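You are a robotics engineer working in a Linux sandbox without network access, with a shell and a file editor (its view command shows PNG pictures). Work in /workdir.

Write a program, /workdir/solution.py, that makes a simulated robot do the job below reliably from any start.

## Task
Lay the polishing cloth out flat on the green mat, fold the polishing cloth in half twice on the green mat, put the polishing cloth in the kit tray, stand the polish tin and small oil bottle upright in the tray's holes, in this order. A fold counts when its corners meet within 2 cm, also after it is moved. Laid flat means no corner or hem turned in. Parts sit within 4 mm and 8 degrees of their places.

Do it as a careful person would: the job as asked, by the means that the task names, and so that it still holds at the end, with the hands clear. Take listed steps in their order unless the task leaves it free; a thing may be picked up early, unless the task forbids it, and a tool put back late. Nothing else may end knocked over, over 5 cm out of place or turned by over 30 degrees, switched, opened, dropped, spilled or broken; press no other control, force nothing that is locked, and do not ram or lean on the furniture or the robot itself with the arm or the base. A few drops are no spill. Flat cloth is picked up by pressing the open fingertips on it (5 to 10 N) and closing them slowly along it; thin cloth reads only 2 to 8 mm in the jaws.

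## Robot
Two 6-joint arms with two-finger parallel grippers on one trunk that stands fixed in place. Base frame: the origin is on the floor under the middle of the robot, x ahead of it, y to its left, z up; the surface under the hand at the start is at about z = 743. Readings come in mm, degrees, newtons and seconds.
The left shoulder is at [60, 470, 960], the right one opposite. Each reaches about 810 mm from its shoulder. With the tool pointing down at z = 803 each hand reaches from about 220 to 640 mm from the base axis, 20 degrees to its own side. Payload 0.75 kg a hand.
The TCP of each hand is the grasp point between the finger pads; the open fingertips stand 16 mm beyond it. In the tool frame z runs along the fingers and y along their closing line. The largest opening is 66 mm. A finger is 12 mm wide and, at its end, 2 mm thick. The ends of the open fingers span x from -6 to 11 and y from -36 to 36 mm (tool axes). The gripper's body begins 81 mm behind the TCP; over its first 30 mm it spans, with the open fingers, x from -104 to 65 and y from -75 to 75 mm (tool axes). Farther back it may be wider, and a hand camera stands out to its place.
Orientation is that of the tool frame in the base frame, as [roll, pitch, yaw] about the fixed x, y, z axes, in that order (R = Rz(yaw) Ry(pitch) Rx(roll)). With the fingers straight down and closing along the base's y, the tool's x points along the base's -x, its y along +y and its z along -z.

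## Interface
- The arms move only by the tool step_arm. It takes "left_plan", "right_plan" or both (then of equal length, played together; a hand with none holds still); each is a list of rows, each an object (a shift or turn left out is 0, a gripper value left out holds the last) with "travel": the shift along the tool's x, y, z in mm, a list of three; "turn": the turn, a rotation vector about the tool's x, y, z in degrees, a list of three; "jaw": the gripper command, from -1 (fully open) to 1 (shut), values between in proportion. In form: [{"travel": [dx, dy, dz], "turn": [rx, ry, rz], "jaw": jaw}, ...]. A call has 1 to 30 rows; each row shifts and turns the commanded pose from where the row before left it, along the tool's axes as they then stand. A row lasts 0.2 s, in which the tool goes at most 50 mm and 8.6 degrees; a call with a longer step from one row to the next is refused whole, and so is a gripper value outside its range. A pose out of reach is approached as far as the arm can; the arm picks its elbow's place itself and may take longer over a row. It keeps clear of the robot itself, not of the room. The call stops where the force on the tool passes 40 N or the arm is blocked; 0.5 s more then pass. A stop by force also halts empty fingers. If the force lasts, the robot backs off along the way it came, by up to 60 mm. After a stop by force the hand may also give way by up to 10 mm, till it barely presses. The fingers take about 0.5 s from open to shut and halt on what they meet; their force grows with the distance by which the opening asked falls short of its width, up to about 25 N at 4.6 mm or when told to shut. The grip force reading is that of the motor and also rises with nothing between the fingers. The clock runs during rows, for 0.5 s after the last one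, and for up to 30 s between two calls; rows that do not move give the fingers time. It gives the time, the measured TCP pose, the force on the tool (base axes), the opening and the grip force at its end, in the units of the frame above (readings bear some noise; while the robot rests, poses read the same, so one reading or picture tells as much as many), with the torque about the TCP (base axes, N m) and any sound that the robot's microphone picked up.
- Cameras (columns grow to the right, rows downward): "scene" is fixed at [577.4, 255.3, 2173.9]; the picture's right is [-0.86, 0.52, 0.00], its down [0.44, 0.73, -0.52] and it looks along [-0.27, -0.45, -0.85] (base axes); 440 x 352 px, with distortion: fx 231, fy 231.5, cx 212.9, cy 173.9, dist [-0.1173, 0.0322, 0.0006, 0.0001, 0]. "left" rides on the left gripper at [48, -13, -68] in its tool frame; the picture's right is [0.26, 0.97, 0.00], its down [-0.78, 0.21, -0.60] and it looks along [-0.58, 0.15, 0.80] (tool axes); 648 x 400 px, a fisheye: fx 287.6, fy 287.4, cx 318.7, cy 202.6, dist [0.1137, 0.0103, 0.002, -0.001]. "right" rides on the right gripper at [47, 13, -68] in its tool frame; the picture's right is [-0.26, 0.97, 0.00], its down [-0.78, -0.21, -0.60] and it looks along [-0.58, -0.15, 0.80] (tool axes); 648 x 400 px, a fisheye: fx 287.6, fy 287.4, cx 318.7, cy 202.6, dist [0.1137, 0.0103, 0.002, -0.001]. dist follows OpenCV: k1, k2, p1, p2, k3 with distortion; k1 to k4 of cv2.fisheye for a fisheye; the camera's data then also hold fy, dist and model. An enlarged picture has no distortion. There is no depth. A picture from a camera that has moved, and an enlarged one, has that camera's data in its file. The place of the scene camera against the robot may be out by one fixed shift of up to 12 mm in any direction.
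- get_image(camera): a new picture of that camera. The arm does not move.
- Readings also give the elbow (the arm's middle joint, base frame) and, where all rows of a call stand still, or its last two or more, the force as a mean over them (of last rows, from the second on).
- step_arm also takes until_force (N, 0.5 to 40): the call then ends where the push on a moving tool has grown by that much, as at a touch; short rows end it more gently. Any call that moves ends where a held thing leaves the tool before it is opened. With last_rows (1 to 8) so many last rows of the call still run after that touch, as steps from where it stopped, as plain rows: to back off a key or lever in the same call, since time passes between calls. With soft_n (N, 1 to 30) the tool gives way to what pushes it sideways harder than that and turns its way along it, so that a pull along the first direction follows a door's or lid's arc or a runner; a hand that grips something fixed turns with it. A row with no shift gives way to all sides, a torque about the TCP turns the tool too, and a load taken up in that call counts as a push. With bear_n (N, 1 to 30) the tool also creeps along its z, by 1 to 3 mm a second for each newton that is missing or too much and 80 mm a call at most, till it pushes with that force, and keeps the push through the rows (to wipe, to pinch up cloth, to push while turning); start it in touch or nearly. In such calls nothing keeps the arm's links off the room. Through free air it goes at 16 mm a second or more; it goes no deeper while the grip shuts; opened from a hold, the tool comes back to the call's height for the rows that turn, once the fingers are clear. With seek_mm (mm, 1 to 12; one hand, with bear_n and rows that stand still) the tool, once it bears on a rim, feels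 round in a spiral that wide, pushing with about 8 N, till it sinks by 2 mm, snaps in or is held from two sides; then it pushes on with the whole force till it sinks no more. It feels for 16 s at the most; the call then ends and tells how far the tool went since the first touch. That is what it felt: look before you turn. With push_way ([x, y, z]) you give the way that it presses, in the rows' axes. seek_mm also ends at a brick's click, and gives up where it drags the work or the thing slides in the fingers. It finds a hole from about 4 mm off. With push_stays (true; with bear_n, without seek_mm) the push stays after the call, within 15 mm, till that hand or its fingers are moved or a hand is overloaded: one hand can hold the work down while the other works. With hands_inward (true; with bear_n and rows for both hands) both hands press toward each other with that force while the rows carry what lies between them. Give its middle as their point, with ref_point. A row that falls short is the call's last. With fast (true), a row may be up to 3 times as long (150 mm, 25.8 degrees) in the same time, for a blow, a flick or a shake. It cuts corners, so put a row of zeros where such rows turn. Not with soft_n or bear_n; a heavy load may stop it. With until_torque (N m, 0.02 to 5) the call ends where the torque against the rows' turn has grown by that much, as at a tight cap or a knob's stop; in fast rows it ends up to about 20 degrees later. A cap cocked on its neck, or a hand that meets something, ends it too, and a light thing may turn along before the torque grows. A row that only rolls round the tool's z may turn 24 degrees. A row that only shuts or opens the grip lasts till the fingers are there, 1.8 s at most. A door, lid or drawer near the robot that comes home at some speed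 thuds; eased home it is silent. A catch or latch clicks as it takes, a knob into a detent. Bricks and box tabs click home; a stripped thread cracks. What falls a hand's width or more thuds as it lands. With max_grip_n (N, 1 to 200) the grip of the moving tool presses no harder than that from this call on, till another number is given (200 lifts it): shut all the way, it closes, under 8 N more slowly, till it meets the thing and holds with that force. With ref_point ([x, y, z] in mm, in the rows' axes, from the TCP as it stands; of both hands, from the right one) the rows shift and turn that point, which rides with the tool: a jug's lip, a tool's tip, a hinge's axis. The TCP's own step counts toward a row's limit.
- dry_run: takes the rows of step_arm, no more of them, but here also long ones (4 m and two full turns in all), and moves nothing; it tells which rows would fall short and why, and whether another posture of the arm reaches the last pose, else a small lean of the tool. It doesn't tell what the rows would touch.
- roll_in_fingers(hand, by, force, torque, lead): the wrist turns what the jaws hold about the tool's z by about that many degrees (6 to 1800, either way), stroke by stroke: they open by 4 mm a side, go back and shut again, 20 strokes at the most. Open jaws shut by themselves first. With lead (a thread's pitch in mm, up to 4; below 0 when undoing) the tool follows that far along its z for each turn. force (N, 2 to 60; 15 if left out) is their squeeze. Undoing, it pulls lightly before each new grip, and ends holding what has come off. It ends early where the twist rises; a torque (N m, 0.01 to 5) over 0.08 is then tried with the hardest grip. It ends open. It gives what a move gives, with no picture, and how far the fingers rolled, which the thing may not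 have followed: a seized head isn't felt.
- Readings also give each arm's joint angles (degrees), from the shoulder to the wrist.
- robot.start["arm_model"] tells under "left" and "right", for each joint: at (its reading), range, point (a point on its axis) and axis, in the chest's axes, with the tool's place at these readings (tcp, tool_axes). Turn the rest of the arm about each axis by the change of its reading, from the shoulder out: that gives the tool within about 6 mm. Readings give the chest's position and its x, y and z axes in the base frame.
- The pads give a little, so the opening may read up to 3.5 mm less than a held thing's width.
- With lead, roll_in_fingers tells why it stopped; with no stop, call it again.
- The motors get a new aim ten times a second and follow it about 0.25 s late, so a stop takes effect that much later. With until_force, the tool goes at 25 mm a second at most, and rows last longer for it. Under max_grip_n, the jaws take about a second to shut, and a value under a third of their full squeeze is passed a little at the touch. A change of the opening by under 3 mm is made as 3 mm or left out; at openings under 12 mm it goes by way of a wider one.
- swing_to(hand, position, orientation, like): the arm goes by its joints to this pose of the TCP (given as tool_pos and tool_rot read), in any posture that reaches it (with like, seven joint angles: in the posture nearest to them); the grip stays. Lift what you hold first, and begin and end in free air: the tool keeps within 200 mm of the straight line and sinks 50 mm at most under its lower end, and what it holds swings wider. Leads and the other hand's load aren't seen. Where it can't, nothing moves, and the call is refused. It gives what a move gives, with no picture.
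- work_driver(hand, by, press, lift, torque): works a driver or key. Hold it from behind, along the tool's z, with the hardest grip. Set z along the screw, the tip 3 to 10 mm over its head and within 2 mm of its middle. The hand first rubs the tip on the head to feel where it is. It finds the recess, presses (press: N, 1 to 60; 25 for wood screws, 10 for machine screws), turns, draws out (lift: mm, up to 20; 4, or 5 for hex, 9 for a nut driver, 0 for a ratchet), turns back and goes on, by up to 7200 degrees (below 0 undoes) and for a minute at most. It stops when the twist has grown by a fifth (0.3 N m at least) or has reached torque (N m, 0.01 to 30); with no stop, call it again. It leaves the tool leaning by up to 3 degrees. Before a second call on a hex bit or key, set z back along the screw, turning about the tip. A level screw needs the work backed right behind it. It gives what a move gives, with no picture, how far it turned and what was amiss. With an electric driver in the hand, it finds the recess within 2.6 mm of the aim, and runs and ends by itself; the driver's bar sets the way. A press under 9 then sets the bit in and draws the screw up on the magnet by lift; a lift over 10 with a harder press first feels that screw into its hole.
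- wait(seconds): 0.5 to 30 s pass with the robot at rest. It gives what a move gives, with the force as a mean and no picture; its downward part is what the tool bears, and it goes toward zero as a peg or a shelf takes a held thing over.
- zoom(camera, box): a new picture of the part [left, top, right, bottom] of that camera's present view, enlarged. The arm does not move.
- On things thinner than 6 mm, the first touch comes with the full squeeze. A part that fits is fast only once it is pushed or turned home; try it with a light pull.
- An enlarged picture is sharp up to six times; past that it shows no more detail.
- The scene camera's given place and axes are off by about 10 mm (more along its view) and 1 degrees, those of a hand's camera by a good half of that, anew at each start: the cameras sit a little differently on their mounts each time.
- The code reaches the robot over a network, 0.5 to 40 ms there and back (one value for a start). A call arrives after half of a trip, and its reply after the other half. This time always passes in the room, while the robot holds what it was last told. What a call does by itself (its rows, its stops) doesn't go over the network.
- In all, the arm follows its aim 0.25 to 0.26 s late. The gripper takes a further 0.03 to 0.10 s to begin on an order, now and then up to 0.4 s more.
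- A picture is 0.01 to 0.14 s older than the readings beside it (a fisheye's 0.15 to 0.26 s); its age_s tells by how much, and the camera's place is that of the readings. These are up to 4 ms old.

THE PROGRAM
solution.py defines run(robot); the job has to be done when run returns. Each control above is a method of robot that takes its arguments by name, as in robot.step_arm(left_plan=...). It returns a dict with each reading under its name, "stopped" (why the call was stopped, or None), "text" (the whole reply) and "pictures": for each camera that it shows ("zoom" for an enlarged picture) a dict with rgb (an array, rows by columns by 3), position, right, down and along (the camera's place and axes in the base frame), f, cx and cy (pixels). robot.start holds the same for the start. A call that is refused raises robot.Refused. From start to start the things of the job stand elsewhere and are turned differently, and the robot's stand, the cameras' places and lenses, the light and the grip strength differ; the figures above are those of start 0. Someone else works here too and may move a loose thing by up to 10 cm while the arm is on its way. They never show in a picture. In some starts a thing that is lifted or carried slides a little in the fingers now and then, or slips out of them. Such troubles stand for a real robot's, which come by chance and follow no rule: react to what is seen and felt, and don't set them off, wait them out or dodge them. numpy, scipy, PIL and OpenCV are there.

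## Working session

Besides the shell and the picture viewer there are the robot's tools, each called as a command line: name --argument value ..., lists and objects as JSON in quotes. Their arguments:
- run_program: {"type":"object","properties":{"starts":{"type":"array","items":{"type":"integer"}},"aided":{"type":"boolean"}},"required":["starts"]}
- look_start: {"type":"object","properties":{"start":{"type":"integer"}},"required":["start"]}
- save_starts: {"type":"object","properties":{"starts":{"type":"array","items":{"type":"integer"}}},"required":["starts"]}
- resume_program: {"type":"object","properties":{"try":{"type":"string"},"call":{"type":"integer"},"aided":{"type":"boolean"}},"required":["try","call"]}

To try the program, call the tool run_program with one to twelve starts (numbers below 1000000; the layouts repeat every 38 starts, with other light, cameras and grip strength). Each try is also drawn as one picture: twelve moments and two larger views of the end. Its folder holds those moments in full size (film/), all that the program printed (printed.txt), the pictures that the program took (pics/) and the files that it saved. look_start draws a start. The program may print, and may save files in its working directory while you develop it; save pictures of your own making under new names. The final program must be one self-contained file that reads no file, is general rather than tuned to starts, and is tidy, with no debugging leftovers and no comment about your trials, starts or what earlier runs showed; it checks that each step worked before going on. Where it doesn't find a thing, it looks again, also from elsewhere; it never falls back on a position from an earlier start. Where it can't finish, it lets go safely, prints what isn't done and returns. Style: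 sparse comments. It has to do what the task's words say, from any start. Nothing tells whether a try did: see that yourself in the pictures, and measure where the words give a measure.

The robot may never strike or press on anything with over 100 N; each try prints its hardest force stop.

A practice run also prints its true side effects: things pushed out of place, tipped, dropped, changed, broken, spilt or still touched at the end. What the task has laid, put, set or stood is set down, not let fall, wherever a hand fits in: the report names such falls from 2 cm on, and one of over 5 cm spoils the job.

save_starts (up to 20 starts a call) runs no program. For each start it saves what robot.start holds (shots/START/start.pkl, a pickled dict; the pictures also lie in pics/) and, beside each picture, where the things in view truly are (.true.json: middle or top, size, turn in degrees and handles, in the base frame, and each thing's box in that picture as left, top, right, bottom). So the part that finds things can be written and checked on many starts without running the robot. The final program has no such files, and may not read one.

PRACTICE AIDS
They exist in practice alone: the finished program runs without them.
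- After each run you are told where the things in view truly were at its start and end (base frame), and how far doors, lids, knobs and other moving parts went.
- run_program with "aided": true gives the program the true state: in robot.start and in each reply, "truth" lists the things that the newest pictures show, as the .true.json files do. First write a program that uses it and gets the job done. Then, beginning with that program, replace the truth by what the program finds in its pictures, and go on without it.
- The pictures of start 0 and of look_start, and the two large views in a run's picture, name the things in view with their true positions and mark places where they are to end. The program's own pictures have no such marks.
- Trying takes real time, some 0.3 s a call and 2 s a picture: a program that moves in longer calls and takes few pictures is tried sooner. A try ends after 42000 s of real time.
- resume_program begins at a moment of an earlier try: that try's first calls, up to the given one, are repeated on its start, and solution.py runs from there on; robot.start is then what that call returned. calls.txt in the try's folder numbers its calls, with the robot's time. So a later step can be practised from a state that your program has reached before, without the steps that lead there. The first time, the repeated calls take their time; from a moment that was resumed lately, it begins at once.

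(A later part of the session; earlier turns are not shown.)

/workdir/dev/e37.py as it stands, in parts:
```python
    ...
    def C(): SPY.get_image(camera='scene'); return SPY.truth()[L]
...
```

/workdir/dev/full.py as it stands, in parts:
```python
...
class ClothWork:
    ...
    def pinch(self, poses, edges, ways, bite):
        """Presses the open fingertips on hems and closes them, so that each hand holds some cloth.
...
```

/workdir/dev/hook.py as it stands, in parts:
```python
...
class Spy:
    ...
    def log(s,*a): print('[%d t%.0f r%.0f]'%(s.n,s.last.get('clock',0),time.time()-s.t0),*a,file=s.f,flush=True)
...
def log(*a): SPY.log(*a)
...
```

```bash
cd /workdir; ls; ls runs | tail -15; wc -l src/*.py; cat dev/e37.py
```

```text
__pycache__
build.sh
dev
exp.sh
mont.py
old
pics
runs
shots
solution.py
src
start0
summ.py
114_start32
114_start36
114_start5
114_start8
115_start2
116_start10
116_start11
116_start13
116_start2
116_start20
116_start21
116_start36
116_start5
116_start7
116_start8
  152 src/a_geometry.py
  185 src/b_arm.py
  172 src/c_view.py
  357 src/d_rig.py
  205 src/e_clothsight.py
  454 src/f_cloth.py
  107 src/g_kitsight.py
  178 src/h_kit.py
 1810 total
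def trial(W,L,rng,k):
    rig=W.rig; m=W.side; f=W.folds[1]
    def C(): SPY.get_image(camera='scene'); return SPY.truth()[L]
    C0=C(); u=unit((C0[2]+C0[3]-C0[0]-C0[1])[:2]); v=perp(u); v*=-np.sign(v[0]); mid=C0[:,:2].mean(0)
    V=dict(gap=rng.choice([50,58,66]),hold=rng.choice([4.4,5.6,7.0]),press=rng.choice([1.5,4,9]),depth=rng.choice([12,21]),off=rng.choice([-3,0,3]),tilt=rng.choice([0,12,24]))
    p=mid+(k*14.82+V['off'])*u; far=HANDS[int(m>0)]
    edges={far:p-2*v,OTHER[far]:p+164*v}; ways={far:v[None],OTHER[far]:-v[None]}; bite=Bite(V['depth'],V['gap'],V['hold'],V['press'])
    _,poses=W.best_option({h:(edges[h]+(bite.depth if h==far else 12)*ways[h][0],u,f.turn-f.lengthwise,m*(V['tilt'] if h==far else V['tilt']+26)) for h in HANDS})
    if not poses: log('NOPOSE'); return True
    V['tilt']=yt(poses[far])[2]
    W.pinch(poses,edges,ways,bite); g=[rig.arms[h].gap for h in (far,OTHER[far])]; C1=C()
    T={h:a.target for h,a in rig.arms.items()}
    rig.move({h:shifted(T[h],50*UP) for h in T},70,close=True); C2=C(); g+=[rig.arms[h].gap for h in (far,OTHER[far])]
    if k==0: rig.look(far,False)
    log('TRIAL',repr(({a:float(b) for a,b in V.items()},k,g,u.round(3).tolist(),C0.tolist(),C1.tolist(),C2.tolist())))
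    rig.move({h:shifted(T[h],-14*UP) for h in T},70,close=True); rig.jaws(HANDS,[20,40,62]); rig.move({h:shifted(T[h],75*UP) for h in T},90,close=True)
    for again in range(3):
        C3=C(); aims={}; slides={}; u=unit((C3[2]+C3[3]-C3[0]-C3[1])[:2]); v=perp(u); v*=-np.sign(v[0])
        for i,j in ((0,1),(3,2)):
            c=(C3[i,:2]+C3[j,:2])/2; h=HANDS[int(c[1]<mid[1])]; s=SIDE[h]; w=u*np.sign(u[1])*s; a=c+81*v-32*w; b=W.folds[0].centre+[0,s*(163-32+7)]
            slides[h]=b-a; aims[h]=((a+b)/2,heading(0))
        if again==2 or again and abs(u[0])<0.08 and norm((C3[0]-C3[3])[:2])>316: break
        _,poses=W.best_option(aims)
        if not poses: return False
        W.rub({h:np.array([shifted(T,at(s*slides[h],0)) for s in np.r_[-0.5:0.5:9j,0.5]]) for h,T in poses.items()},np.full(10,64))
    log('RESTORED',again,C3.tolist()); return max(norm((C3[0]-C3[1])[:2]),norm((C3[2]-C3[3])[:2]))<18 and norm((C3[0]-C3[3])[:2])>305
@guarded
def run(robot):
    global SNAP
    SNAP=False
    rig=begin(robot); rig.calibrate(); K=KitWork(rig); K.locate(TIN,BOTTLE); K.locate_tray(); W=ClothWork(rig); W.TRIES=6; bite=HEM
    rng=np.random.default_rng(int(robot.start['left_tool_pos'][0]*10)+SEED)
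    for cycle in range(3):
      if SPY.n>330: break
      try:
        P=W.spread(bite); checkpoint(rig,'flat',P=P); bite=HEM; F=SPY.truth(); log('variant','An')
        far=np.argsort(F[:,0])[2:]; near=np.argsort(F[:,0])[:2]; A,B=far[np.argsort(-F[far,1])],near[np.argsort(-F[near,1])]; i=int(W.side>0); L=[A[i],B[i],B[1-i],A[1-i]]
        if not W.attempt(W.fold,P,W.folds[0]): continue
        P=W.survey(); bite=TOP_LAYER; checkpoint(rig,'strip',P=P); C=SPY.truth()[L]
        if max(norm((C[0]-C[1])[:2]),norm((C[2]-C[3])[:2]))>15: continue
        for k in (0,2,-2,1,-1,0,2,-2,1,-1,0,0):
            if not trial(W,L,rng,k) or SPY.n>520: break
      except Failure as e: log('FAILURE',e); W.let_down()
    rig.withdraw()
SEED=0
```

```bash
cd /workdir; cat src/f_cloth.py
```

```text
# ---------------------------------------------------------------- handling the cloth

# a pinch: how far its middle lies inside the edge, the jaws' gap before and after, and the force on the mat
Bite = collections.namedtuple("Bite", "depth gap hold press")
HEM = Bite(2.5, 20.0, 0.0, 7.0)
TOP_LAYER = Bite(20.0, 30.0, 0.0, 4.0)
ONE_LAYER = Bite(13.0, 31.0, 0.0, 3.5)
TWO_LAYERS = Bite(13.0, 60.0, 5.2, 3.5)
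ALL_LAYERS = Bite(9.0, 46.0, 0.0, 10.0)
# a fold: its pinch, the bearing from the lower half to the upper, the hands' tilts, the crease's shift toward
# the lower half, and the place and bearing with which it ends
Fold = collections.namedtuple("Fold", "bite lengthwise tilts lead centre turn")


def bar_poses(rows, grips):
    """Poses of hands that hold the ends of a line; rows: x, y, z, bearing, length, pitch."""
    rows = np.reshape(rows, (-1, 6))
    turns = rot_z(rows[:, 3]) @ turn_about(0, rows[:, 5])
    return {hand: frame(rows[:, :3] + SIDE[hand] * rows[:, 4:5] / 2 * turns[:, :, 0], turns @ grips[hand])
            for hand in HANDS}


class ClothWork:
    """Looks at the cloth, spreads it, folds it and packs it."""

    TRIES = 16
    # how far from a corner its hem is pinched
    EAR = 28.0
    # the skew left in the open cloth, since the bottom layer falls back a little in the second fold
    BIAS = 2.0
    # the way of a crease that is laid down with all layers trailing taut: distance from its place, height
    DESCENT = [(235, 180), (232, 152), (172, 135), (130, 121), (72, 88), (35, 58), (10, 30), (0, 11)]

    def __init__(self, rig):
        self.rig = rig
        self.arms = rig.arms
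        self.extent = box_of((0, 0), MAT_HALF - 40)
        self.side = 1 if rig.front[1] > 0 else -1
        self.place = self.best_place()
        strip = np.clip(rig.front + [-5, -42 * self.side], [100, 175] - MAT_HALF, MAT_HALF - [100, 175])
        self.folds = (Fold(ONE_LAYER, 0, (6, -6), 0, strip, 0),
                      Fold(TWO_LAYERS, 90 * self.side, 24 * self.side + np.array([12, -12]), 0, rig.front + [10, -35 * self.side], 20 * self.side))

    def survey(self):
        """The cloth as both hands see it."""
        rig = self.rig
        for spare in (2, 1, 0):
            poses = {hand: arm.home for hand, arm in self.arms.items()}
            for hand in ("right", "left", "right"):
                pose = rig.lookout(hand, self.extent, partner=poses[OTHER[hand]])
                poses[hand] = poses[hand] if pose is None else pose
            rig.swing(poses, dict.fromkeys(HANDS, FULL_GAP))
            views = {hand: rig.look(hand) for hand in HANDS}
            centre = self.extent.mean(0)
            sheets = {hand: ClothMap(view, centre) for hand, view in views.items()}
            if min(sheet.area for sheet in sheets.values()) < 3000:
                self.extent = box_of(centre / 2, MAT_HALF + 60)
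                continue
            aimed, self.extent = self.extent, hull_of(Patch(list(sheets.values())).ring, 15)
            missed = max(rig.hidden(hand, poses[hand][None], self.extent, self.arms[OTHER[hand]].goal) for hand in HANDS)
            if missed == 0 or norm(hull_of(aimed, 0) - self.extent).mean() < 25 or not spare:
                return Patch([ClothMap(rig.zoom(hand, views[hand], hull_of(sheet.points(), 25)), centre)
                              for hand, sheet in sheets.items()])
        raise Failure("the polishing cloth was not found")

    def pinch_options(self, hand, point, inward, turn=0.0, tilt=None):
        """The poses for a pinch at a point with the jaws closing along inward, and their costs.

        The wrist is to have room for a turn afterwards. With a tilt asked for, the jaws keep square and level."""
        arm, yaw = self.arms[hand], bearing(inward) - 90
        skew, roll, leeway = (30, 1.5, 45) if tilt is None else (0, 0, 15)
        flips, skews, tilts = (a.ravel() for a in np.meshgrid([1, -1], np.arange(-skew, skew + 1, 10), np.arange(-42, 43, 6)))
        yaws = yaw + 90 * (1 - flips) + skews
        points = point + 4 * np.sign(tilts)[:, None] * heading(yaws)
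        poses = frame(np.c_[points, 1 + 6 * np.abs(np.sin(np.radians(tilts)))],
                      rot_vec(at(roll * heading(yaw), 0)) @ rot_z(yaws) @ rot_y(180 - tilts))
        twists = wrap(yaws - arm.outward(point)) + np.c_[[0, turn + arm.outward(point) + SIDE[hand] * 55]]
        spare = arm.high[1] - arm.solve(poses)[:, 1]
        costs = ((flips * tilts - (tilt or 0)) / leeway) ** 2 + (skews / 35) ** 2 + ((twists / 160) ** 8).sum(0)
        costs += (np.maximum(12 - spare, 0) / 16) ** 2
        ok = self.rig.clear_above(hand, poses) & (spare > 1.5)
        return poses[ok], costs[ok]

    def best_option(self, aims):
        """The cost and the poses of the best pinch by one hand or both; no poses if there is none."""
        poses, costs = zip(*(self.pinch_options(hand, *aim) for hand, aim in aims.items()))
        total = sum(np.ix_(*costs))
        picks = np.unravel_index(np.argsort(total, None)[:3000], total.shape)
        ok = np.ones(len(picks[0]), bool)
        if len(aims) == 2:
            ok = self.rig.apart({hand: self.arms[hand].solve(T)[i] for hand, T, i in zip(aims, poses, picks)}) > 10
        if not ok.any():
            return np.inf, None
        best = tuple(i[np.argmax(ok)] for i in picks)
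        return total[best], {hand: T[i] for hand, T, i in zip(aims, poses, best)}

    def pinch(self, poses, edges, ways, bite):
        """Presses the open fingertips on hems and closes them, so that each hand holds some cloth.

        Each hand has a point of its edge and the way inward, or a corner and also the way along the hem.
        A hand that fails tries again with a deeper bite."""
        rig, empty, gap = self.rig, dict(poses), bite.gap

        def above(height):
            return {hand: shifted(T, height * UP) for hand, T in empty.items()}

        rig.withdraw([hand for hand in HANDS if hand not in poses])
        rig.swing(above(65), dict.fromkeys(poses, gap))
        for deeper, roll in ((0, 0), (1, 3), (3, -3), (5, 1)):
            gap += deeper
            for hand, pose in empty.items():
                edge, inward = self.find_edge(hand, edges[hand], ways[hand]), ways[hand][0]
                options = frame(pose[:3, 3] + at(edge - edges[hand] + deeper / 2 * inward, 0),
                                rot_vec(at(-roll * perp(inward), 0)) @ pose[:3, :3] @ rot_y([0, 4, -4, 8, -8]))
                margins = self.arms[hand].margin(shifted(options, at(4 * inward, 0)))
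                if margins.max() < -1:
                    raise Failure("a hem was out of reach")
                empty[hand], edges[hand] = options[np.argmax(np.minimum(margins, 2))], edge
            rig.move(above(16), 70, dict.fromkeys(empty, gap), rest=1, close=True)
            rig.trim(empty)
            rig.move(above(0), 30, close=True)
            self.scoop(empty, ways, gap, bite.hold, bite.press)
            empty = {hand: T for hand, T in empty.items() if self.arms[hand].gap < 0.9}
            if not empty:
                break
            rig.move({hand: shifted(self.arms[hand].target, -12 * UP) for hand in empty}, 50, close=True)
            rig.jaws(empty, [14, gap])
            rig.move({hand: [above(12)[hand], above(55)[hand]] for hand in empty}, 80, close=True)
        if empty or not self.holding(poses):
            raise Failure("the fingers did not take the cloth")

    def scoop(self, poses, ways, gap, hold, press):
        """Closes the jaws on the mat with the inner fingers all but standing still, and lifts the hands a little."""
        rig, share = self.rig, np.arange(1, 13) / 12
        strides = {hand: at(0.4 * gap * T[:2, 1] * np.round(T[:2, 1] @ ways[hand][0]), 0) for hand, T in poses.items()}
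        joints = {hand: self.arms[hand].solve(np.array([shifted(T, k * strides[hand]) for k in share])) for hand, T in poses.items()}
        rig.jaws(poses, [gap] * 2, [press / 2, press])
        rig.follow(joints, dict.fromkeys(poses, gap + (hold - gap) * share[1::2].repeat(2)), press)
        rig.jaws(poses, [hold] * 3, [press, press, 0])
        rig.move({hand: shifted(T, strides[hand] + 20 * UP) for hand, T in poses.items()}, 60, close=True)

    def rub(self, ways, gaps):
        """Presses the fingertips on the cloth and takes them through these poses and gaps."""
        rig = self.rig

        def above(height, row=0):
            return {hand: shifted(way[row], height * UP) for hand, way in ways.items()}

        rig.swing(above(50), dict.fromkeys(ways, gaps[0]))
        rig.move(above(16), 70, rest=1, close=True)
        rig.trim(ways)
        rig.move(above(0), 30, close=True)
        rig.jaws(ways, [gaps[0]] * 2, [2.5, 5])
        rig.follow({hand: self.arms[hand].solve(way) for hand, way in ways.items()}, dict.fromkeys(ways, gaps), 5)
        rig.move(above(50, -1), 70, close=True)

    def stroke(self, poses, ends, inwards):
        """Pins the cloth with the inner fingertips, smooths it out with the outer ones, and presses these on the ends."""
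        ways, gaps, rolls = {}, np.r_[10:65:6, 64, 64, 64, 64], np.r_[8:3.2:10j, 3.2, 0.5, 0.5, 0.5]
        for hand, T in poses.items():
            sense = np.sign(T[:2, 1] @ inwards[hand])
            turns = rot_vec(np.outer(sense * rolls, at(perp(T[:2, 1]), 0))) @ T[:3, :3]
            pin = at(ends[hand] + sense * (gaps[-1] + 7) * T[:2, 1], T[2, 3])
            ways[hand] = frame(pin - sense * 0.55 * gaps[:, None] * turns[:, :, 1], turns)
        self.rub(ways, gaps)

    def stretch(self, patch):
        """Draws the ends of the open cloth's shorter diagonal apart, and toward their places on the mat."""
        skew = patch.skew + self.BIAS * self.side
        corners = dict(zip(HANDS, sorted(patch.corners[int(skew > 0)::2], key=lambda corner: -corner[1])))
        gain, aims, slides = abs(skew) / 2 + 4.3, {}, {}
        limit = 30 * (self.misfits(patch)[1] > 0.7)
        for hand, corner in corners.items():
            half = (corner - corners[OTHER[hand]]) / 2
            slides[hand] = np.clip(self.place + norm(half) * unit(np.sign(half)) - corner, -limit, limit) + gain * unit(half)
            aims[hand] = corner - 45 * unit(half) + slides[hand] / 2, perp(unit(half))
        _, poses = self.best_option(aims)
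        if poses:
            self.rub({hand: np.array([shifted(T, at(share * slides[hand], 0)) for share in np.r_[-0.5:0.5:7j, 0.5]])
                      for hand, T in poses.items()}, np.full(8, 20))

    def smooth(self, corners, ways):
        """Strokes out the kinks that pinches leave beside corners."""
        for ear, slant in ((self.EAR, 0), (7, 0.6)):
            ends = {hand: corners[hand] + ear * ways[hand][1] for hand in corners}
            inwards = {hand: unit([1, slant] @ ways[hand]) for hand in corners}
            _, poses = self.best_option({hand: (ends[hand] + 36 * inwards[hand], inwards[hand]) for hand in corners})
            if poses:
                self.stroke(poses, ends, inwards)

    def find_edge(self, hand, guess, ways):
        """The hem or corner below a hand, where its own camera shows it; else the guess."""
        sheet = ClothMap(self.rig.look(hand), guess)
        corner = sheet.corner(guess, ways, 20) if len(ways) == 2 else None
        guess = guess if corner is None else corner
        return guess + (sheet.border(guess + 24 * sum(ways[1:]), ways[0], 20) or 0) * ways[0]

    def holding(self, hands=HANDS):
        return all(0.3 < self.arms[hand].gap < 15 for hand in hands)

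    def carry(self, ways, speed, ease=True):
        """Takes the hands, with the cloth in them, along their ideal ways."""
        poses = self.rig.steer(ways)
        for _ in range(5):
            stop = self.rig.move(poses, speed, ease=ease)
            # the robot also reports a loss where cloth merely settles in the jaws
            if "left the tool" not in stop or not self.holding(ways):
                break
            done = np.argmin(sum(norm((T - self.arms[hand].pose)[:, :3, 3]) for hand, T in poses.items()))
            poses = {hand: T[done:] for hand, T in poses.items()}
        if stop or not self.holding(ways):
            raise Failure("the cloth slipped, or an arm was stopped")

    def attempt(self, step, *arguments):
        """Runs a step and leaves the hands free, whatever comes of it; tells whether it worked."""
        try:
            step(*arguments)
            return True
        except Failure as failure:
            print("Trying again:", failure)
            return False
        finally:
            self.let_down()

    def let_down(self):
        """Draws what the hands still hold out on the mat, and frees them."""
        holders = [hand for hand in HANDS if self.holding([hand])]
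        shut = [hand for hand in HANDS if hand not in holders and self.arms[hand].gap < 15]
        if shut:
            self.rig.jaws(shut, [HEM.gap])
        if holders:
            self.rig.withdraw([hand for hand in HANDS if hand not in holders])
            points = np.array([self.arms[hand].target[:3, 3] for hand in holders])
            middle = points.mean(0)
            end = self.place + [np.ptp(points[:, 0]) / 2 - 90, 170 * np.mean([SIDE[hand] for hand in holders])]
            shift = at((end - middle[:2]) * min(middle[2] / 250, 1), 15 - middle[2])
            with contextlib.suppress(Failure):
                self.carry({hand: shifted(self.arms[hand].target, shift) for hand in holders}, 120)
            self.release(holders, -np.eye(2)[0] * (middle[2] > 50))
        if holders or shut:
            self.extent = box_of((0, 0), MAT_HALF - 40)

    def release(self, hands, onward):
        """Opens the jaws, keeping the lower fingertip at its height, and draws them off the cloth."""
        rig = self.rig
        poses = {hand: self.arms[hand].target for hand in hands}
        gaps = np.array([14, 20, 26, 26, 26])
        rig.follow({hand: self.arms[hand].solve(np.array([shifted(T, at(onward * gap / 5, 1 + gap / 2 * abs(T[2, 1]))) for gap in gaps]))
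                    for hand, T in poses.items()}, dict.fromkeys(hands, gaps))
        rig.move(rig.steer({hand: [shifted(self.arms[hand].target, at(26 * onward, z)) for z in (3, 60)] for hand in hands}), 70, close=True)

    def best_place(self):
        """The place on the mat for the open cloth's middle from which the hands best take its far corners."""
        free, wanted = MAT_HALF - CLOTH / 2 - [12, 16], self.rig.front - [15, 22 * self.side]

        def cost(place):
            options = [self.pinch_options(hand, place + [CLOTH / 2 + slack, SIDE[hand] * (CLOTH / 2 - self.EAR)], heading(180))
                       for hand in HANDS for slack in (-4, 8)]
            return norm(place - wanted) / 100 + min(sum(costs.min(initial=5) for _, costs in options), 9)

        return min(np.clip(wanted, -free, free) + np.outer(np.arange(0, 90, 15), [0, -self.side]), key=cost)

    @property
    def bar(self):
        """The line between the hands, as a row for bar_poses."""
        left, right = (self.arms[hand].target[:3, 3] for hand in HANDS)
        return np.r_[(left + right) / 2, 90 + wrap(bearing(left - right) - 90), norm(left - right), 0]

    def hem_pinch(self, views, shunned, bite, flip):
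        """The pinch of the best stretch of hem at both ends, how the hands sit on it, and its length.

        With flip, the cloth is to come down on its other face."""
        choices = []
        for spots in views:
            first, last, length, worth = spots.runs()
            fresh = np.prod([1 - 0.6 * (norm(spots.points - p) < 15) for p in [(1e3, 1e3), *shunned]], 0)
            ease = {hand: fresh * np.interp(norm(spots.points - arm.root), [590, 660, 715], [1, 0.85, 0])
                    for hand, arm in self.arms.items()}
            for sense, ends in ((1, (first, last)), (-1, (last, first)))[int(flip):]:
                turns = wrap(90 - bearing(spots.points[ends[0]] - spots.points[ends[1]]))
                score = worth * ease["left"][ends[0]] * ease["right"][ends[1]] * np.interp(np.abs(turns), [0, 95, 120], [1, 0.85, 0])
                for _ in range(5):
                    k = np.argmax(score)
                    holds = {hand: spots.hold(i[k], sense * SIDE[hand]) for hand, i in zip(HANDS, ends)}
                    choices.append((score[k], sense, holds, length[k]))
                    score = score * (np.abs(first - first[k]) + np.abs(last - last[k]) > 8)
        for score, sense, holds, length in sorted(choices, key=lambda choice: -choice[0]):
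            edges, ways = ({hand: hold[k] for hand, hold in holds.items()} for k in (0, 1))
            yaws = {hand: bearing(sense * perp(ways[hand][0])) for hand in HANDS}
            cost, poses = self.best_option({
                hand: (edges[hand] + [bite.depth, self.EAR][:len(ways[hand])] @ ways[hand], ways[hand][0], wrap(90 - yaw))
                for hand, yaw in yaws.items()})
            if cost < 2.5 and score > 0.02:
                return (poses, edges, ways, bite), {hand: rot_z(-yaws[hand]) @ T[:3, :3] for hand, T in poses.items()}, length
        return None

    def lay_out(self, pinch, grips, length):
        """Hangs the cloth by a hem, draws that taut, and lays the cloth down toward the robot."""
        self.pinch(*pinch)
        end = self.place - [CLOTH / 2 - 16, 0]
        first, span = self.bar, max(min(length, 270) - 20, self.bar[4] - 10)
        aside = max(abs(end[1] - arm.root[1]) for arm in self.arms.values()) - span / 2
        reach = np.sqrt(np.interp(span, [120, 250], [720, 755]) ** 2 - aside ** 2)
        start = np.array([min(end[0] + 410, self.arms["left"].root[0] + reach), end[1]])
        top = np.r_[start, CLOTH + 35, 90, span, 0]
        share = np.linspace(0, 1, 9)[1:, None] ** [1.8, 1, 0.7, 1, 1, 1]
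        self.carry(bar_poses(first + share * (top - first), grips), 150)
        taut = span
        while span < taut + 10 and span < 400:
            span += 22
            self.carry(bar_poses([*top[:4], span, 0], grips), 60, False)
            taut = norm((self.arms["left"].pose - self.arms["right"].pose)[:3, 3])
        hang = np.hypot(CLOTH, CLOTH - min(taut + 20, CLOTH)) + max(taut - CLOTH, 0) / 2
        way = [(start[0] - 5, min(hang + 5, top[2]), 0), (start[0] - 100, hang - 45, 0), (end[0] + 55, 32, -35), (end[0], 11, -35)]
        self.carry(bar_poses([(x, end[1], z, 90, taut + 2, pitch) for x, z, pitch in way], grips), 110)
        self.release(HANDS, np.array([-1.0, 0.0]))
        self.extent = box_of(self.place, [CLOTH / 2 + 15] * 2)

    def corner_pinch(self, views, shunned):
        """The best pinch by one hand, at a corner if there is one."""
        choices = []
        for spots, (hand, arm) in itertools.product(views, self.arms.items()):
            score = (0.02 + spots.grade) * (0.3 + ndimage.maximum_filter1d(spots.corner, 11, mode="wrap"))
            score *= np.prod([1 - 0.6 * (norm(spots.points - p) < 15) for p in [(1e3, 1e3), *shunned]], 0)
            score *= np.interp(norm(spots.points - arm.root), [400, 590, 700], [1, 0.9, 0])
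            for i in np.argsort(-score)[:12:4]:
                _, poses = self.best_option({hand: (spots.points[i] + HEM.depth * spots.inward[i], spots.inward[i])})
                if poses:
                    choices.append((score[i], hand, poses[hand], spots.points[i], spots.inward[[i]]))
        if not choices:
            raise Failure("the polishing cloth is out of reach")
        return max(choices, key=lambda choice: choice[0])[1:]

    def trail(self, hand, pose, edge, ways, bite):
        """Hangs the cloth from one hand and draws it out along the mat, to bring other hems to light."""
        arm = self.arms[hand]
        self.pinch({hand: pose}, {hand: edge}, {hand: ways}, bite)
        points = [at(edge, 250), at(arm.root + 700 * unit(self.place + [40, 0] - arm.root), 440),
                  at(self.place + [-90, SIDE[hand] * 150], 75)]
        self.carry({hand: [hand_pose(p, arm.outward(p)) for p in points]}, 150)

    def unpack(self, patch, tray):
        """Takes the cloth out of the tray again, by its top layer."""
        corner = np.argmax(patch.hemmed + np.roll(patch.hemmed, 1))
        point = patch.centre + 0.55 * (patch.corners[corner] - patch.centre)
        inside = np.clip((apply(np.linalg.inv(tray), at(point, 0)) - WELL)[:2], 50 - WELL_HALF, WELL_HALF - 50)
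        point = apply(tray, WELL + at(inside, TRAY_FLOOR + 5))
        hand = self.rig.nearer(point)
        yaw = self.arms[hand].outward(point)
        with self.rig.touching("tray"):
            self.trail(hand, hand_pose(point, yaw), point[:2], heading([yaw + 90]), TOP_LAYER)

    def turn_out(self, patch):
        """Pushes up a corner that lies turned in."""
        k = np.argmax(patch.blunt)
        inward = unit(patch.centre - patch.corners[k])
        end = patch.corners[k] + (1.4 * patch.stray - 33) * inward
        hand = HANDS[int(inward[1] > 0)]
        _, poses = self.best_option({hand: (end + 36 * inward, inward)})
        if poses:
            self.rig.withdraw([OTHER[hand]])
            self.stroke(poses, {hand: end}, {hand: inward})

    def neaten(self, patch):
        """Smooths the corners of the open cloth and pulls it square; returns it as it then lies."""
        if patch.stray > 22:
            self.attempt(self.turn_out, patch)
        for way in (heading(0), heading(180)):
            self.attempt(self.smooth, *patch.hem_ends(way))
        for _ in range(5):
            if max(self.misfits(patch)) > 1:
                self.attempt(self.stretch, patch)
            patch = self.survey()
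            if max(self.misfits(patch)) < 1 or patch.unevenness > 1.5:
                break
        return patch

    def misfits(self, patch):
        """Two numbers that are below 1 if the open cloth lies square, and in its place."""
        return abs(patch.skew + self.BIAS * self.side) / 4.5, (np.abs(patch.corners - self.place).max() - CLOTH / 2) / 24

    def spread(self, bite):
        """Works the cloth till it lies flat on the mat, beginning with this bite."""
        shunned, areas = [], []
        for attempt in range(self.TRIES):
            patch = self.survey()
            is_open = patch.area > 0.93 * CLOTH ** 2 and patch.unevenness < 4.5
            if is_open and patch.blunt.max() < max(patch.stray, 12):
                patch = self.neaten(patch)
            flat = patch.unevenness < 1 + 0.03 * attempt
            if flat and (np.abs(patch.ring) < MAT_HALF + 3).all():
                return patch
            views = [Spots(*patch.sheets), Spots(*patch.sheets[::-1])]
            areas.append(patch.area / CLOTH ** 2)
            stuck = len(areas) > 2 and max(areas[-2:]) < min(areas[-3] + 0.04, 0.75)
            plan = None if stuck else self.hem_pinch(views, shunned, bite, is_open and not flat)
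            if plan is None:
                plan = self.corner_pinch(views, shunned)
                self.attempt(self.trail, *plan, HEM)
                areas, shunned = [], [*shunned, plan[2]]
            elif self.attempt(self.lay_out, *plan):
                shunned = []
            else:
                areas, shunned = [], [*shunned, *plan[0][1].values()]
            bite = HEM
        raise Failure("the polishing cloth could not be laid flat")

    def fold(self, patch, fold):
        """Lifts the cloth by the ends of the crease, so that the halves hang side by side, and lays them down."""
        side = np.argmax(patch.inward @ heading(fold.lengthwise))
        lengthwise = perp(unit(patch.inward[side - 1] - patch.inward[side - 3]))
        edges, ways = ({hand: values[side - 2 + SIDE[hand]] for hand in HANDS}
                       for values in (patch.middles - fold.lead * patch.inward[side], patch.inward[:, None]))
        _, poses = self.best_option({hand: (edges[hand] + fold.bite.depth * ways[hand][0], lengthwise, fold.turn - fold.lengthwise, tilt)
                                     for hand, tilt in zip(HANDS, fold.tilts)})
        if not poses:
            raise Failure("the middle of the cloth is out of reach")
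        self.pinch(poses, edges, ways, fold.bite)
        first = self.bar
        grips = {hand: rot_z(-first[3]) @ T[:3, :3] for hand, T in poses.items()}
        rows = [(*fold.centre + (short - CLOTH / 4 + 16) * heading(fold.turn), z, 90 + fold.turn, first[4] + 1, -35) for short, z in self.DESCENT]
        for row in ((*first[:2], 185, *first[3:]), rows[0]):
            self.carry(bar_poses(row, grips), 90)
            self.rig.pause(1.0)
        self.carry(bar_poses(rows[1:], grips), 60)
        self.release(HANDS, -1.5 * heading(fold.turn))
        self.extent = box_of(fold.centre, np.abs(rot_z(fold.turn)[:2, :2]) @ [CLOTH / 4, first[4] / 2] + 30)

    def pack(self, patch, tray):
        """Draws the folded cloth by the middle of its last fold over the tray's rim into the well."""
        rig, well = self.rig, apply(tray, WELL)[:2]
        hand = rig.nearer(well)
        side = np.argmax(patch.inward[:, 0])
        edge, inward = patch.middles[side], patch.inward[side]
        _, poses = self.best_option({hand: (edge + ALL_LAYERS.depth * inward, inward, 90, 0)})
        if not poses:
            raise Failure("the folded cloth is out of reach")
        self.pinch(poses, {hand: edge}, {hand: inward[None]}, ALL_LAYERS)
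        grip = rot_z(-bearing(-inward)) @ self.arms[hand].target[:3, :3]
        across = tray[:2, 1] * np.sign(tray[:2, 1] @ (well - patch.centre))
        bends = np.array([patch.centre, patch.centre - 70 * inward, well - 0.85 * norm(well - patch.centre) * across, well - 120 * across, well])
        track = BPoly(bends[:, None], [0, 1])
        share = np.linspace(0, 1, 12)[1:]
        ahead = unit(track(share, 1))
        points = track(share) + (norm(edge - patch.centre) - 24) * ahead
        runs, marks = (points - points[-1]) @ across, [-450, -255, -175, -60, 0]
        heights = np.interp(runs, marks, [30, 57, 105, 100, TRAY_FLOOR + 16])
        # with the fingertips leading, the layers stay equally taut
        pitches = np.interp(runs, marks, [-15, -35, -35, -35, -15])
        with rig.touching("tray"):
            try:
                self.carry({hand: frame(np.c_[points, heights], rot_z(bearing(ahead)) @ rot_y(pitches) @ grip)}, 120)
            finally:
                self.release([hand], 0.4 * across)
```

```bash
cd /workdir; cat > dev/t116.py <<'E'
import glob,re,numpy as np,ast
R=[]
for f in sorted(glob.glob('/workdir/runs/116_*/log.txt')):
    s=int(re.search(r'start(\d+)',f).group(1)); n=0
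    for l in open(f):
        if 'TRIAL' in l:
            V,k,g,u,C0,C1,C2=ast.literal_eval(l[l.index('TRIAL')+6:].replace('np.float64',''))
            R.append((s,n,V,k,g,np.array(u),np.array(C0),np.array(C1),np.array(C2))); n+=1
print(len(R))
def prot(C,u): return np.array([-(C[0]-C[1])[:2]@u,(C[3]-C[2])[:2]@u])
X=[];Y=[]
for s,n,V,k,g,u,C0,C1,C2 in R:
    p0,p1,p2=[prot(C,u) for C in (C0,C1,C2)]
    d=p2-p0
    X.append([V[a] for a in ('gap','hold','press','depth','off','tilt')]+[k,n,s]); Y.append([*d,*(p1-p0),*g])
X=np.array(X);Y=np.array(Y)
if __name__=='__main__':
  worst=np.abs(Y[:,:2]).max(1)
  for j,a in enumerate(('gap','hold','press','depth','off','tilt','k','n','s')):
    x=X[:,j].round(0 if a!='hold' and a!='press' else 1)
    if a=='tilt': x=(np.abs(x)/6).round()*6
    print(a,' | '.join('%g: n%d mean %.1f worst %.1f >12:%.2f'%(v,(x==v).sum(),Y[x==v,:2].mean(),worst[x==v].mean(),(worst[x==v]>12).mean()) for v in np.unique(x)))
E
cd dev; python t116.py; grep -h -i "force\|FAIL" ../runs/116_*/log.txt | cut -c1-150 | head -20
```

```text
47
gap 50: n13 mean -2.6 worst 4.5 >12:0.08 | 58: n16 mean -1.6 worst 3.6 >12:0.00 | 66: n18 mean -3.4 worst 5.9 >12:0.17
hold 4.4: n18 mean -3.9 worst 6.7 >12:0.17 | 5.6: n13 mean -1.3 worst 3.1 >12:0.00 | 7: n16 mean -2.1 worst 3.8 >12:0.06
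press 1.5: n13 mean -3.4 worst 6.0 >12:0.15 | 4: n20 mean -2.4 worst 4.6 >12:0.05 | 9: n14 mean -1.9 worst 3.7 >12:0.07
depth 12: n26 mean -2.5 worst 4.6 >12:0.04 | 21: n21 mean -2.6 worst 4.8 >12:0.14
off -3: n19 mean -3.2 worst 5.3 >12:0.11 | 0: n16 mean -2.4 worst 4.8 >12:0.12 | 3: n12 mean -1.8 worst 3.6 >12:0.00
tilt 6: n4 mean -1.8 worst 4.6 >12:0.25 | 12: n27 mean -3.1 worst 5.4 >12:0.11 | 18: n14 mean -1.9 worst 3.8 >12:0.00 | 24: n2 mean -0.8 worst 1.5 >12:0.00
k -2: n9 mean -2.1 worst 3.7 >12:0.00 | -1: n6 mean -1.3 worst 3.0 >12:0.00 | 0: n15 mean -4.0 worst 7.0 >12:0.20 | 1: n6 mean -3.0 worst 5.3 >12:0.17 | 2: n11 mean -1.3 worst 3.1 >12:0.00
n 0: n9 mean -2.9 worst 4.8 >12:0.11 | 1: n8 mean -0.9 worst 2.9 >12:0.00 | 2: n8 mean -2.5 worst 4.2 >12:0.00 | 3: n6 mean -2.8 worst 5.1 >12:0.17 | 4: n6 mean -1.0 worst 3.2 >12:0.00 | 5: n6 mean -6.5 worst 10.4 >12:0.33 | 6: n4 mean -1.0 worst 2.5 >12:0.00
s 5: n7 mean -1.5 worst 4.1 >12:0.00 | 7: n6 mean -3.2 worst 5.3 >12:0.17 | 8: n1 mean -6.0 worst 10.0 >12:0.00 | 10: n7 mean -1.9 worst 2.7 >12:0.00 | 11: n3 mean -2.5 worst 4.0 >12:0.00 | 13: n6 mean -4.3 worst 9.1 >12:0.50 | 20: n7 mean -2.9 worst 5.0 >12:0.00 | 21: n7 mean -1.9 worst 3.6 >12:0.00 | 36: n3 mean -1.2 worst 1.7 >12:0.00
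[448 t732 r1578] STOP step_arm stopped in row 2 (left hand): the force on the tool passed i
[315 t480 r889] FAILURE the polishing cloth could not be laid flat
[675 t1100 r2053] FAILURE the polishing cloth could not be laid flat
[461 t734 r1497] STOP step_arm stopped in row 5 (left hand): the force on the tool passed i
[461 t734 r1497] FAILURE an arm was stopped on its way
[416 t660 r1291] STOP step_arm stopped in row 3 (left hand): the force on the tool passed i
[420 t665 r1307] STOP step_arm stopped in row 9 (left hand): the force on the tool passed i
```

```bash
cd /workdir/dev; python - <<'E'
from t116 import *
np.set_printoptions(linewidth=200,suppress=True,precision=1)
print('gap hold press depth off tilt k n s | d(L1,L4) after-pinch(2) gaps')
for x,y in zip(X,Y): print(' '.join('%5.1f'%v for v in x[:6]),' '.join('%2d'%v for v in x[6:]),'|',' '.join('%5.1f'%v for v in y))
E
for s in 10 20 21; do grep -n "STOP" ../runs/116_start$s/log.txt | cut -c1-260; done
```

```text
47
gap hold press depth off tilt k n s | d(L1,L4) after-pinch(2) gaps
 58.0   7.0   9.0  21.0  -3.0  11.0  0  0 10 |   0.0  -1.0  -1.0   0.0   7.3   7.3   7.3   7.3
 50.0   5.6   9.0  12.0   3.0  24.0  2  1 10 |   0.0   0.0   0.0   0.0   7.9   5.1   7.9   5.1
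 58.0   5.6   4.0  21.0   3.0  11.0 -2  2 10 |   1.0  -1.0   0.0  -1.0   5.8   5.2   5.8   5.2
 66.0   7.0   1.5  12.0   0.0  11.0  1  3 10 |  -2.0   0.0  -3.0  -1.0   9.3   5.8   9.3   5.8
 50.0   7.0   4.0  12.0   3.0  11.0 -1  4 10 |  -3.0  -3.0  -3.0  -3.0   6.9   6.9   6.9   6.9
 66.0   7.0   9.0  12.0   3.0  11.0  0  5 10 |  -4.1  -8.9  -4.1  -8.9   6.9   7.0   6.9   7.0
 66.0   4.4   1.5  21.0   3.0  18.0  2  6 10 |  -1.0  -3.0   0.0  -4.9   6.8   5.2   6.8   5.2
 50.0   5.6   9.0  12.0   0.0  18.0  0  0 11 |  -1.0  -7.0  -1.0  -6.0   8.1   8.7   8.1   8.7
 66.0   4.4   4.0  12.0  -3.0  18.0  2  1 11 |  -1.0  -3.0  -1.0  -2.0   6.8   4.7   6.8   4.7
 58.0   4.4   4.0  21.0   0.0  11.0 -2  2 11 |  -1.0  -2.0  -3.0  -1.0   4.7   4.0   4.7   4.0
 66.0   7.0   1.5  21.0  -3.0  11.0  0  0 13 |  -1.9 -12.2  -2.0 -12.1   8.2   6.1   8.2   6.1
 58.0   7.0   1.5  12.0   3.0  18.0  2  1 13 |   0.0   3.9   1.0   1.9   3.7   5.8   6.1   5.8
 66.0   7.0   4.0  12.0   0.0   6.0 -2  2 13 |   0.0  -0.0  -1.0   1.0   8.5   6.8   8.5   6.8
 66.0   4.4   9.0  21.0   0.0   6.0  1  3 13 | -12.6   1.1 -12.7   0.1   5.4   6.1   5.4   6.1
 58.0   7.0   1.5  12.0   0.0  11.0 -1  4 13 |  -4.1   1.9  -4.1   1.9   7.1   7.8   7.1   7.8
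 66.0   4.4   1.5  12.0  -3.0  11.0  0  5 13 |  -6.1 -21.8  -5.1 -20.8   5.1   4.4   5.1   4.4
 66.0   4.4   4.0  12.0  -3.0  11.0  0  0 20 |  -5.0  -1.0  -6.0  -1.0   6.6   5.1   6.6   5.1
 50.0   5.6   1.5  12.0   3.0  18.0  2  1 20 |  -7.1   0.0  -8.1  -0.0   5.9   5.5   5.9   5.5
 50.0   7.0   1.5  12.0  -3.0  11.0 -2  2 20 |  -6.2  -1.0  -3.0  -2.0   9.4   8.2   9.4   8.2
 58.0   4.4   1.5  21.0  -3.0  11.0  1  3 20 |  -7.0  -4.0  -7.0  -3.0   5.5   5.9   5.5   5.9
 58.0   4.4   9.0  12.0   0.0  11.0 -1  4 20 |  -3.0   1.0  -3.0   1.0   5.9   5.9   5.9   5.9
 50.0   4.4   4.0  12.0  -3.0  11.0  0  5 20 |  -4.0   0.0  -4.0   0.0   4.7   7.4   4.7   7.4
 58.0   5.6   4.0  12.0   3.0  24.0  2  6 20 |  -3.0   0.0  -3.0  -1.0   5.5   5.9   5.5   5.9
 58.0   7.0   4.0  12.0   3.0  18.0  0  0 21 |  -1.0   0.0  -1.0   0.0   6.6   6.8   6.6   6.8
 50.0   4.4   9.0  21.0  -3.0  18.0  2  1 21 |   0.0  -2.0  -1.0  -2.0   7.8   6.6   7.8   6.6
 58.0   4.4   4.0  12.0  -3.0  11.0 -2  2 21 |  -2.0 -10.9  -2.0  -9.9   5.0   5.5   5.0   5.5
 66.0   5.6   1.5  21.0   0.0  18.0  1  3 21 |  -1.0  -2.9  -1.0  -3.9   5.8   5.4   5.8   5.4
 66.0   7.0   1.5  12.0  -3.0  11.0 -1  4 21 |  -1.0  -0.0  -2.0   1.0   5.0   6.5   6.6   6.5
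 66.0   4.4   4.0  12.0  -3.0  11.0  0  5 21 |  -5.1  -0.9  -5.1  -0.9   5.9   5.9   5.9   5.9
 66.0   4.4   4.0  21.0   0.0  18.0  2  6 21 |  -2.0   2.0  -1.0   0.0   4.8   4.9   4.8   4.9
 58.0   4.4   4.0  21.0  -3.0  11.0  0  0 36 |  -2.0  -1.0  -2.0  -2.0   4.6   5.1   4.6   5.1
 58.0   5.6   9.0  21.0  -3.0  18.0  2  1 36 |  -1.0  -0.0  -0.0  -1.0   5.1   5.1   5.1   5.1
 50.0   5.6   9.0  21.0  -3.0  11.0 -2  2 36 |  -1.0  -2.0  -1.0  -3.0   5.7   7.7   5.7   7.7
 66.0   7.0   9.0  12.0   0.0  11.0  0  0  5 |  -4.0  -1.0  -4.0  -1.0   8.3   6.4   8.3   6.4
 66.0   5.6   9.0  21.0  -3.0   6.0 -2  1  5 |  -3.0   2.0  -3.0   2.0   4.2   5.7   4.2   5.7
 50.0   7.0   4.0  21.0  -3.0  11.0  1  2  5 |  -5.0  -0.0  -5.0  -1.0   6.9   7.1   6.9   7.1
 58.0   4.4   4.0  12.0   3.0  11.0 -1  3  5 |   2.0  -4.0   1.0  -4.0   4.9   4.8   4.8   4.8
 58.0   5.6   4.0  21.0   0.0  11.0  0  4  5 |  -4.0   5.0  -4.0   5.1   5.7   5.9   5.7   5.9
 66.0   7.0   4.0  21.0  -3.0  18.0  2  5  5 |  -2.0  -6.0  -2.0  -5.9   6.0   7.6   6.0   7.6
 50.0   5.6   9.0  12.0   3.0  11.0 -2  6  5 |  -2.1   1.0  -2.0   1.0   5.7   5.5   5.7   5.5
 50.0   7.0   1.5  12.0   0.0  11.0  0  0  7 |  -1.0  -1.0  -2.0  -1.0   6.5   6.8   6.5   6.8
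 58.0   5.6   4.0  21.0   0.0  18.0  2  1  7 |  -1.0  -3.0  -1.0  -3.0   5.7   5.3   5.7   5.3
 58.0   4.4   1.5  12.0   3.0  11.0 -2  2  7 |  -6.1  -2.9  -7.1  -2.9   4.2   5.3   4.2   5.3
 50.0   7.0   9.0  21.0   0.0  18.0  1  3  7 |  -1.0  -2.0  -1.0  -3.0   6.8   8.4   6.8   8.4
 66.0   5.6   9.0  12.0  -3.0   6.0 -1  4  7 |  -3.0   1.0  -4.0   1.0   8.0   5.3   8.0   5.3
 50.0   4.4   4.0  21.0   0.0  11.0  0  5  7 |  -1.9 -16.6  -1.9 -11.9   4.9   4.6   4.9   4.6
 66.0   4.4   4.0  21.0   0.0  18.0  0  0  8 |  -2.0 -10.0  -4.0 -11.0   3.8   4.8   3.8   4.8
9:[52 t67 r61] STOP step_arm stopped in row 8 (left hand): the held thing left the tool; 
29:[127 t197 r267] STOP step_arm stopped in row 10 (right hand): the held thing left the tool
60:[221 t360 r568] STOP step_arm stopped in row 2 (right hand): the held thing left the tool;
71:[258 t424 r720] STOP step_arm stopped in row 2 (left hand): the held thing left the tool; 
102:[360 t594 r1199] STOP step_arm stopped in row 2 (left hand): the held thing left the tool; 
112:[393 t643 r1320] STOP step_arm stopped in row 12 (right hand): the held thing left the tool
114:[397 t648 r1344] STOP step_arm stopped in row 2 (left hand): the held thing left the tool; 
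124:[432 t700 r1482] STOP step_arm stopped in row 12 (left hand): the held thing left the tool;
129:[448 t732 r1578] STOP step_arm stopped in row 2 (left hand): the force on the tool passed i
14:[64 t80 r86] STOP step_arm stopped in row 6 (left hand): the held thing left the tool; 
38:[146 t225 r326] STOP step_arm stopped in row 8 (left hand): the held thing left the tool; 
138:[460 t732 r1496] STOP step_arm stopped in row 14 (right hand): the arm was blocked (hand on
139:[460 t732 r1496] STOP refused swing_to it found no way there; nothing moved
140:[460 t732 r1496] STOP refused swing_to it found no way there; nothing moved
141:[461 t734 r1497] STOP step_arm stopped in row 5 (left hand): the force on the tool passed i
142:[461 t734 r1497] STOP refused swing_to it found no way there; nothing moved
143:[461 t734 r1497] STOP refused swing_to it found no way there; nothing moved
97:[363 t569 r1025] STOP step_arm stopped in row 12 (right hand): the held thing left the tool
108:[399 t622 r1181] STOP step_arm stopped in row 12 (left hand): the held thing left the tool;
110:[403 t626 r1203] STOP step_arm stopped in row 2 (right hand): the held thing left the tool;
114:[416 t660 r1291] STOP step_arm stopped in row 3 (left hand): the force on the tool passed i
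116:[420 t665 r1307] STOP step_arm stopped in row 9 (left hand): the force on the tool passed i
126:[451 t727 r1483] STOP short  can: row 24 (row 24: the arm would meet the other arm; short by 3.0 mm and 2.0 degrees)
128:[451 t727 r1483] STOP refused swing_to it found no way there; nothing moved
129:[451 t727 r1483] STOP refused swing_to it found no way there; nothing moved
140:[488 t788 r1630] STOP step_arm stopped in row 4 (right hand): the arm was blocked (hand on 
141:[491 t792 r1638] STOP step_arm stopped in row 10 (right hand): the arm was blocked (hand on
142:[491 t792 r1638] STOP refused swing_to it found no way there; nothing moved
143:[491 t792 r1638] STOP refused swing_to it found no way there; nothing moved
```

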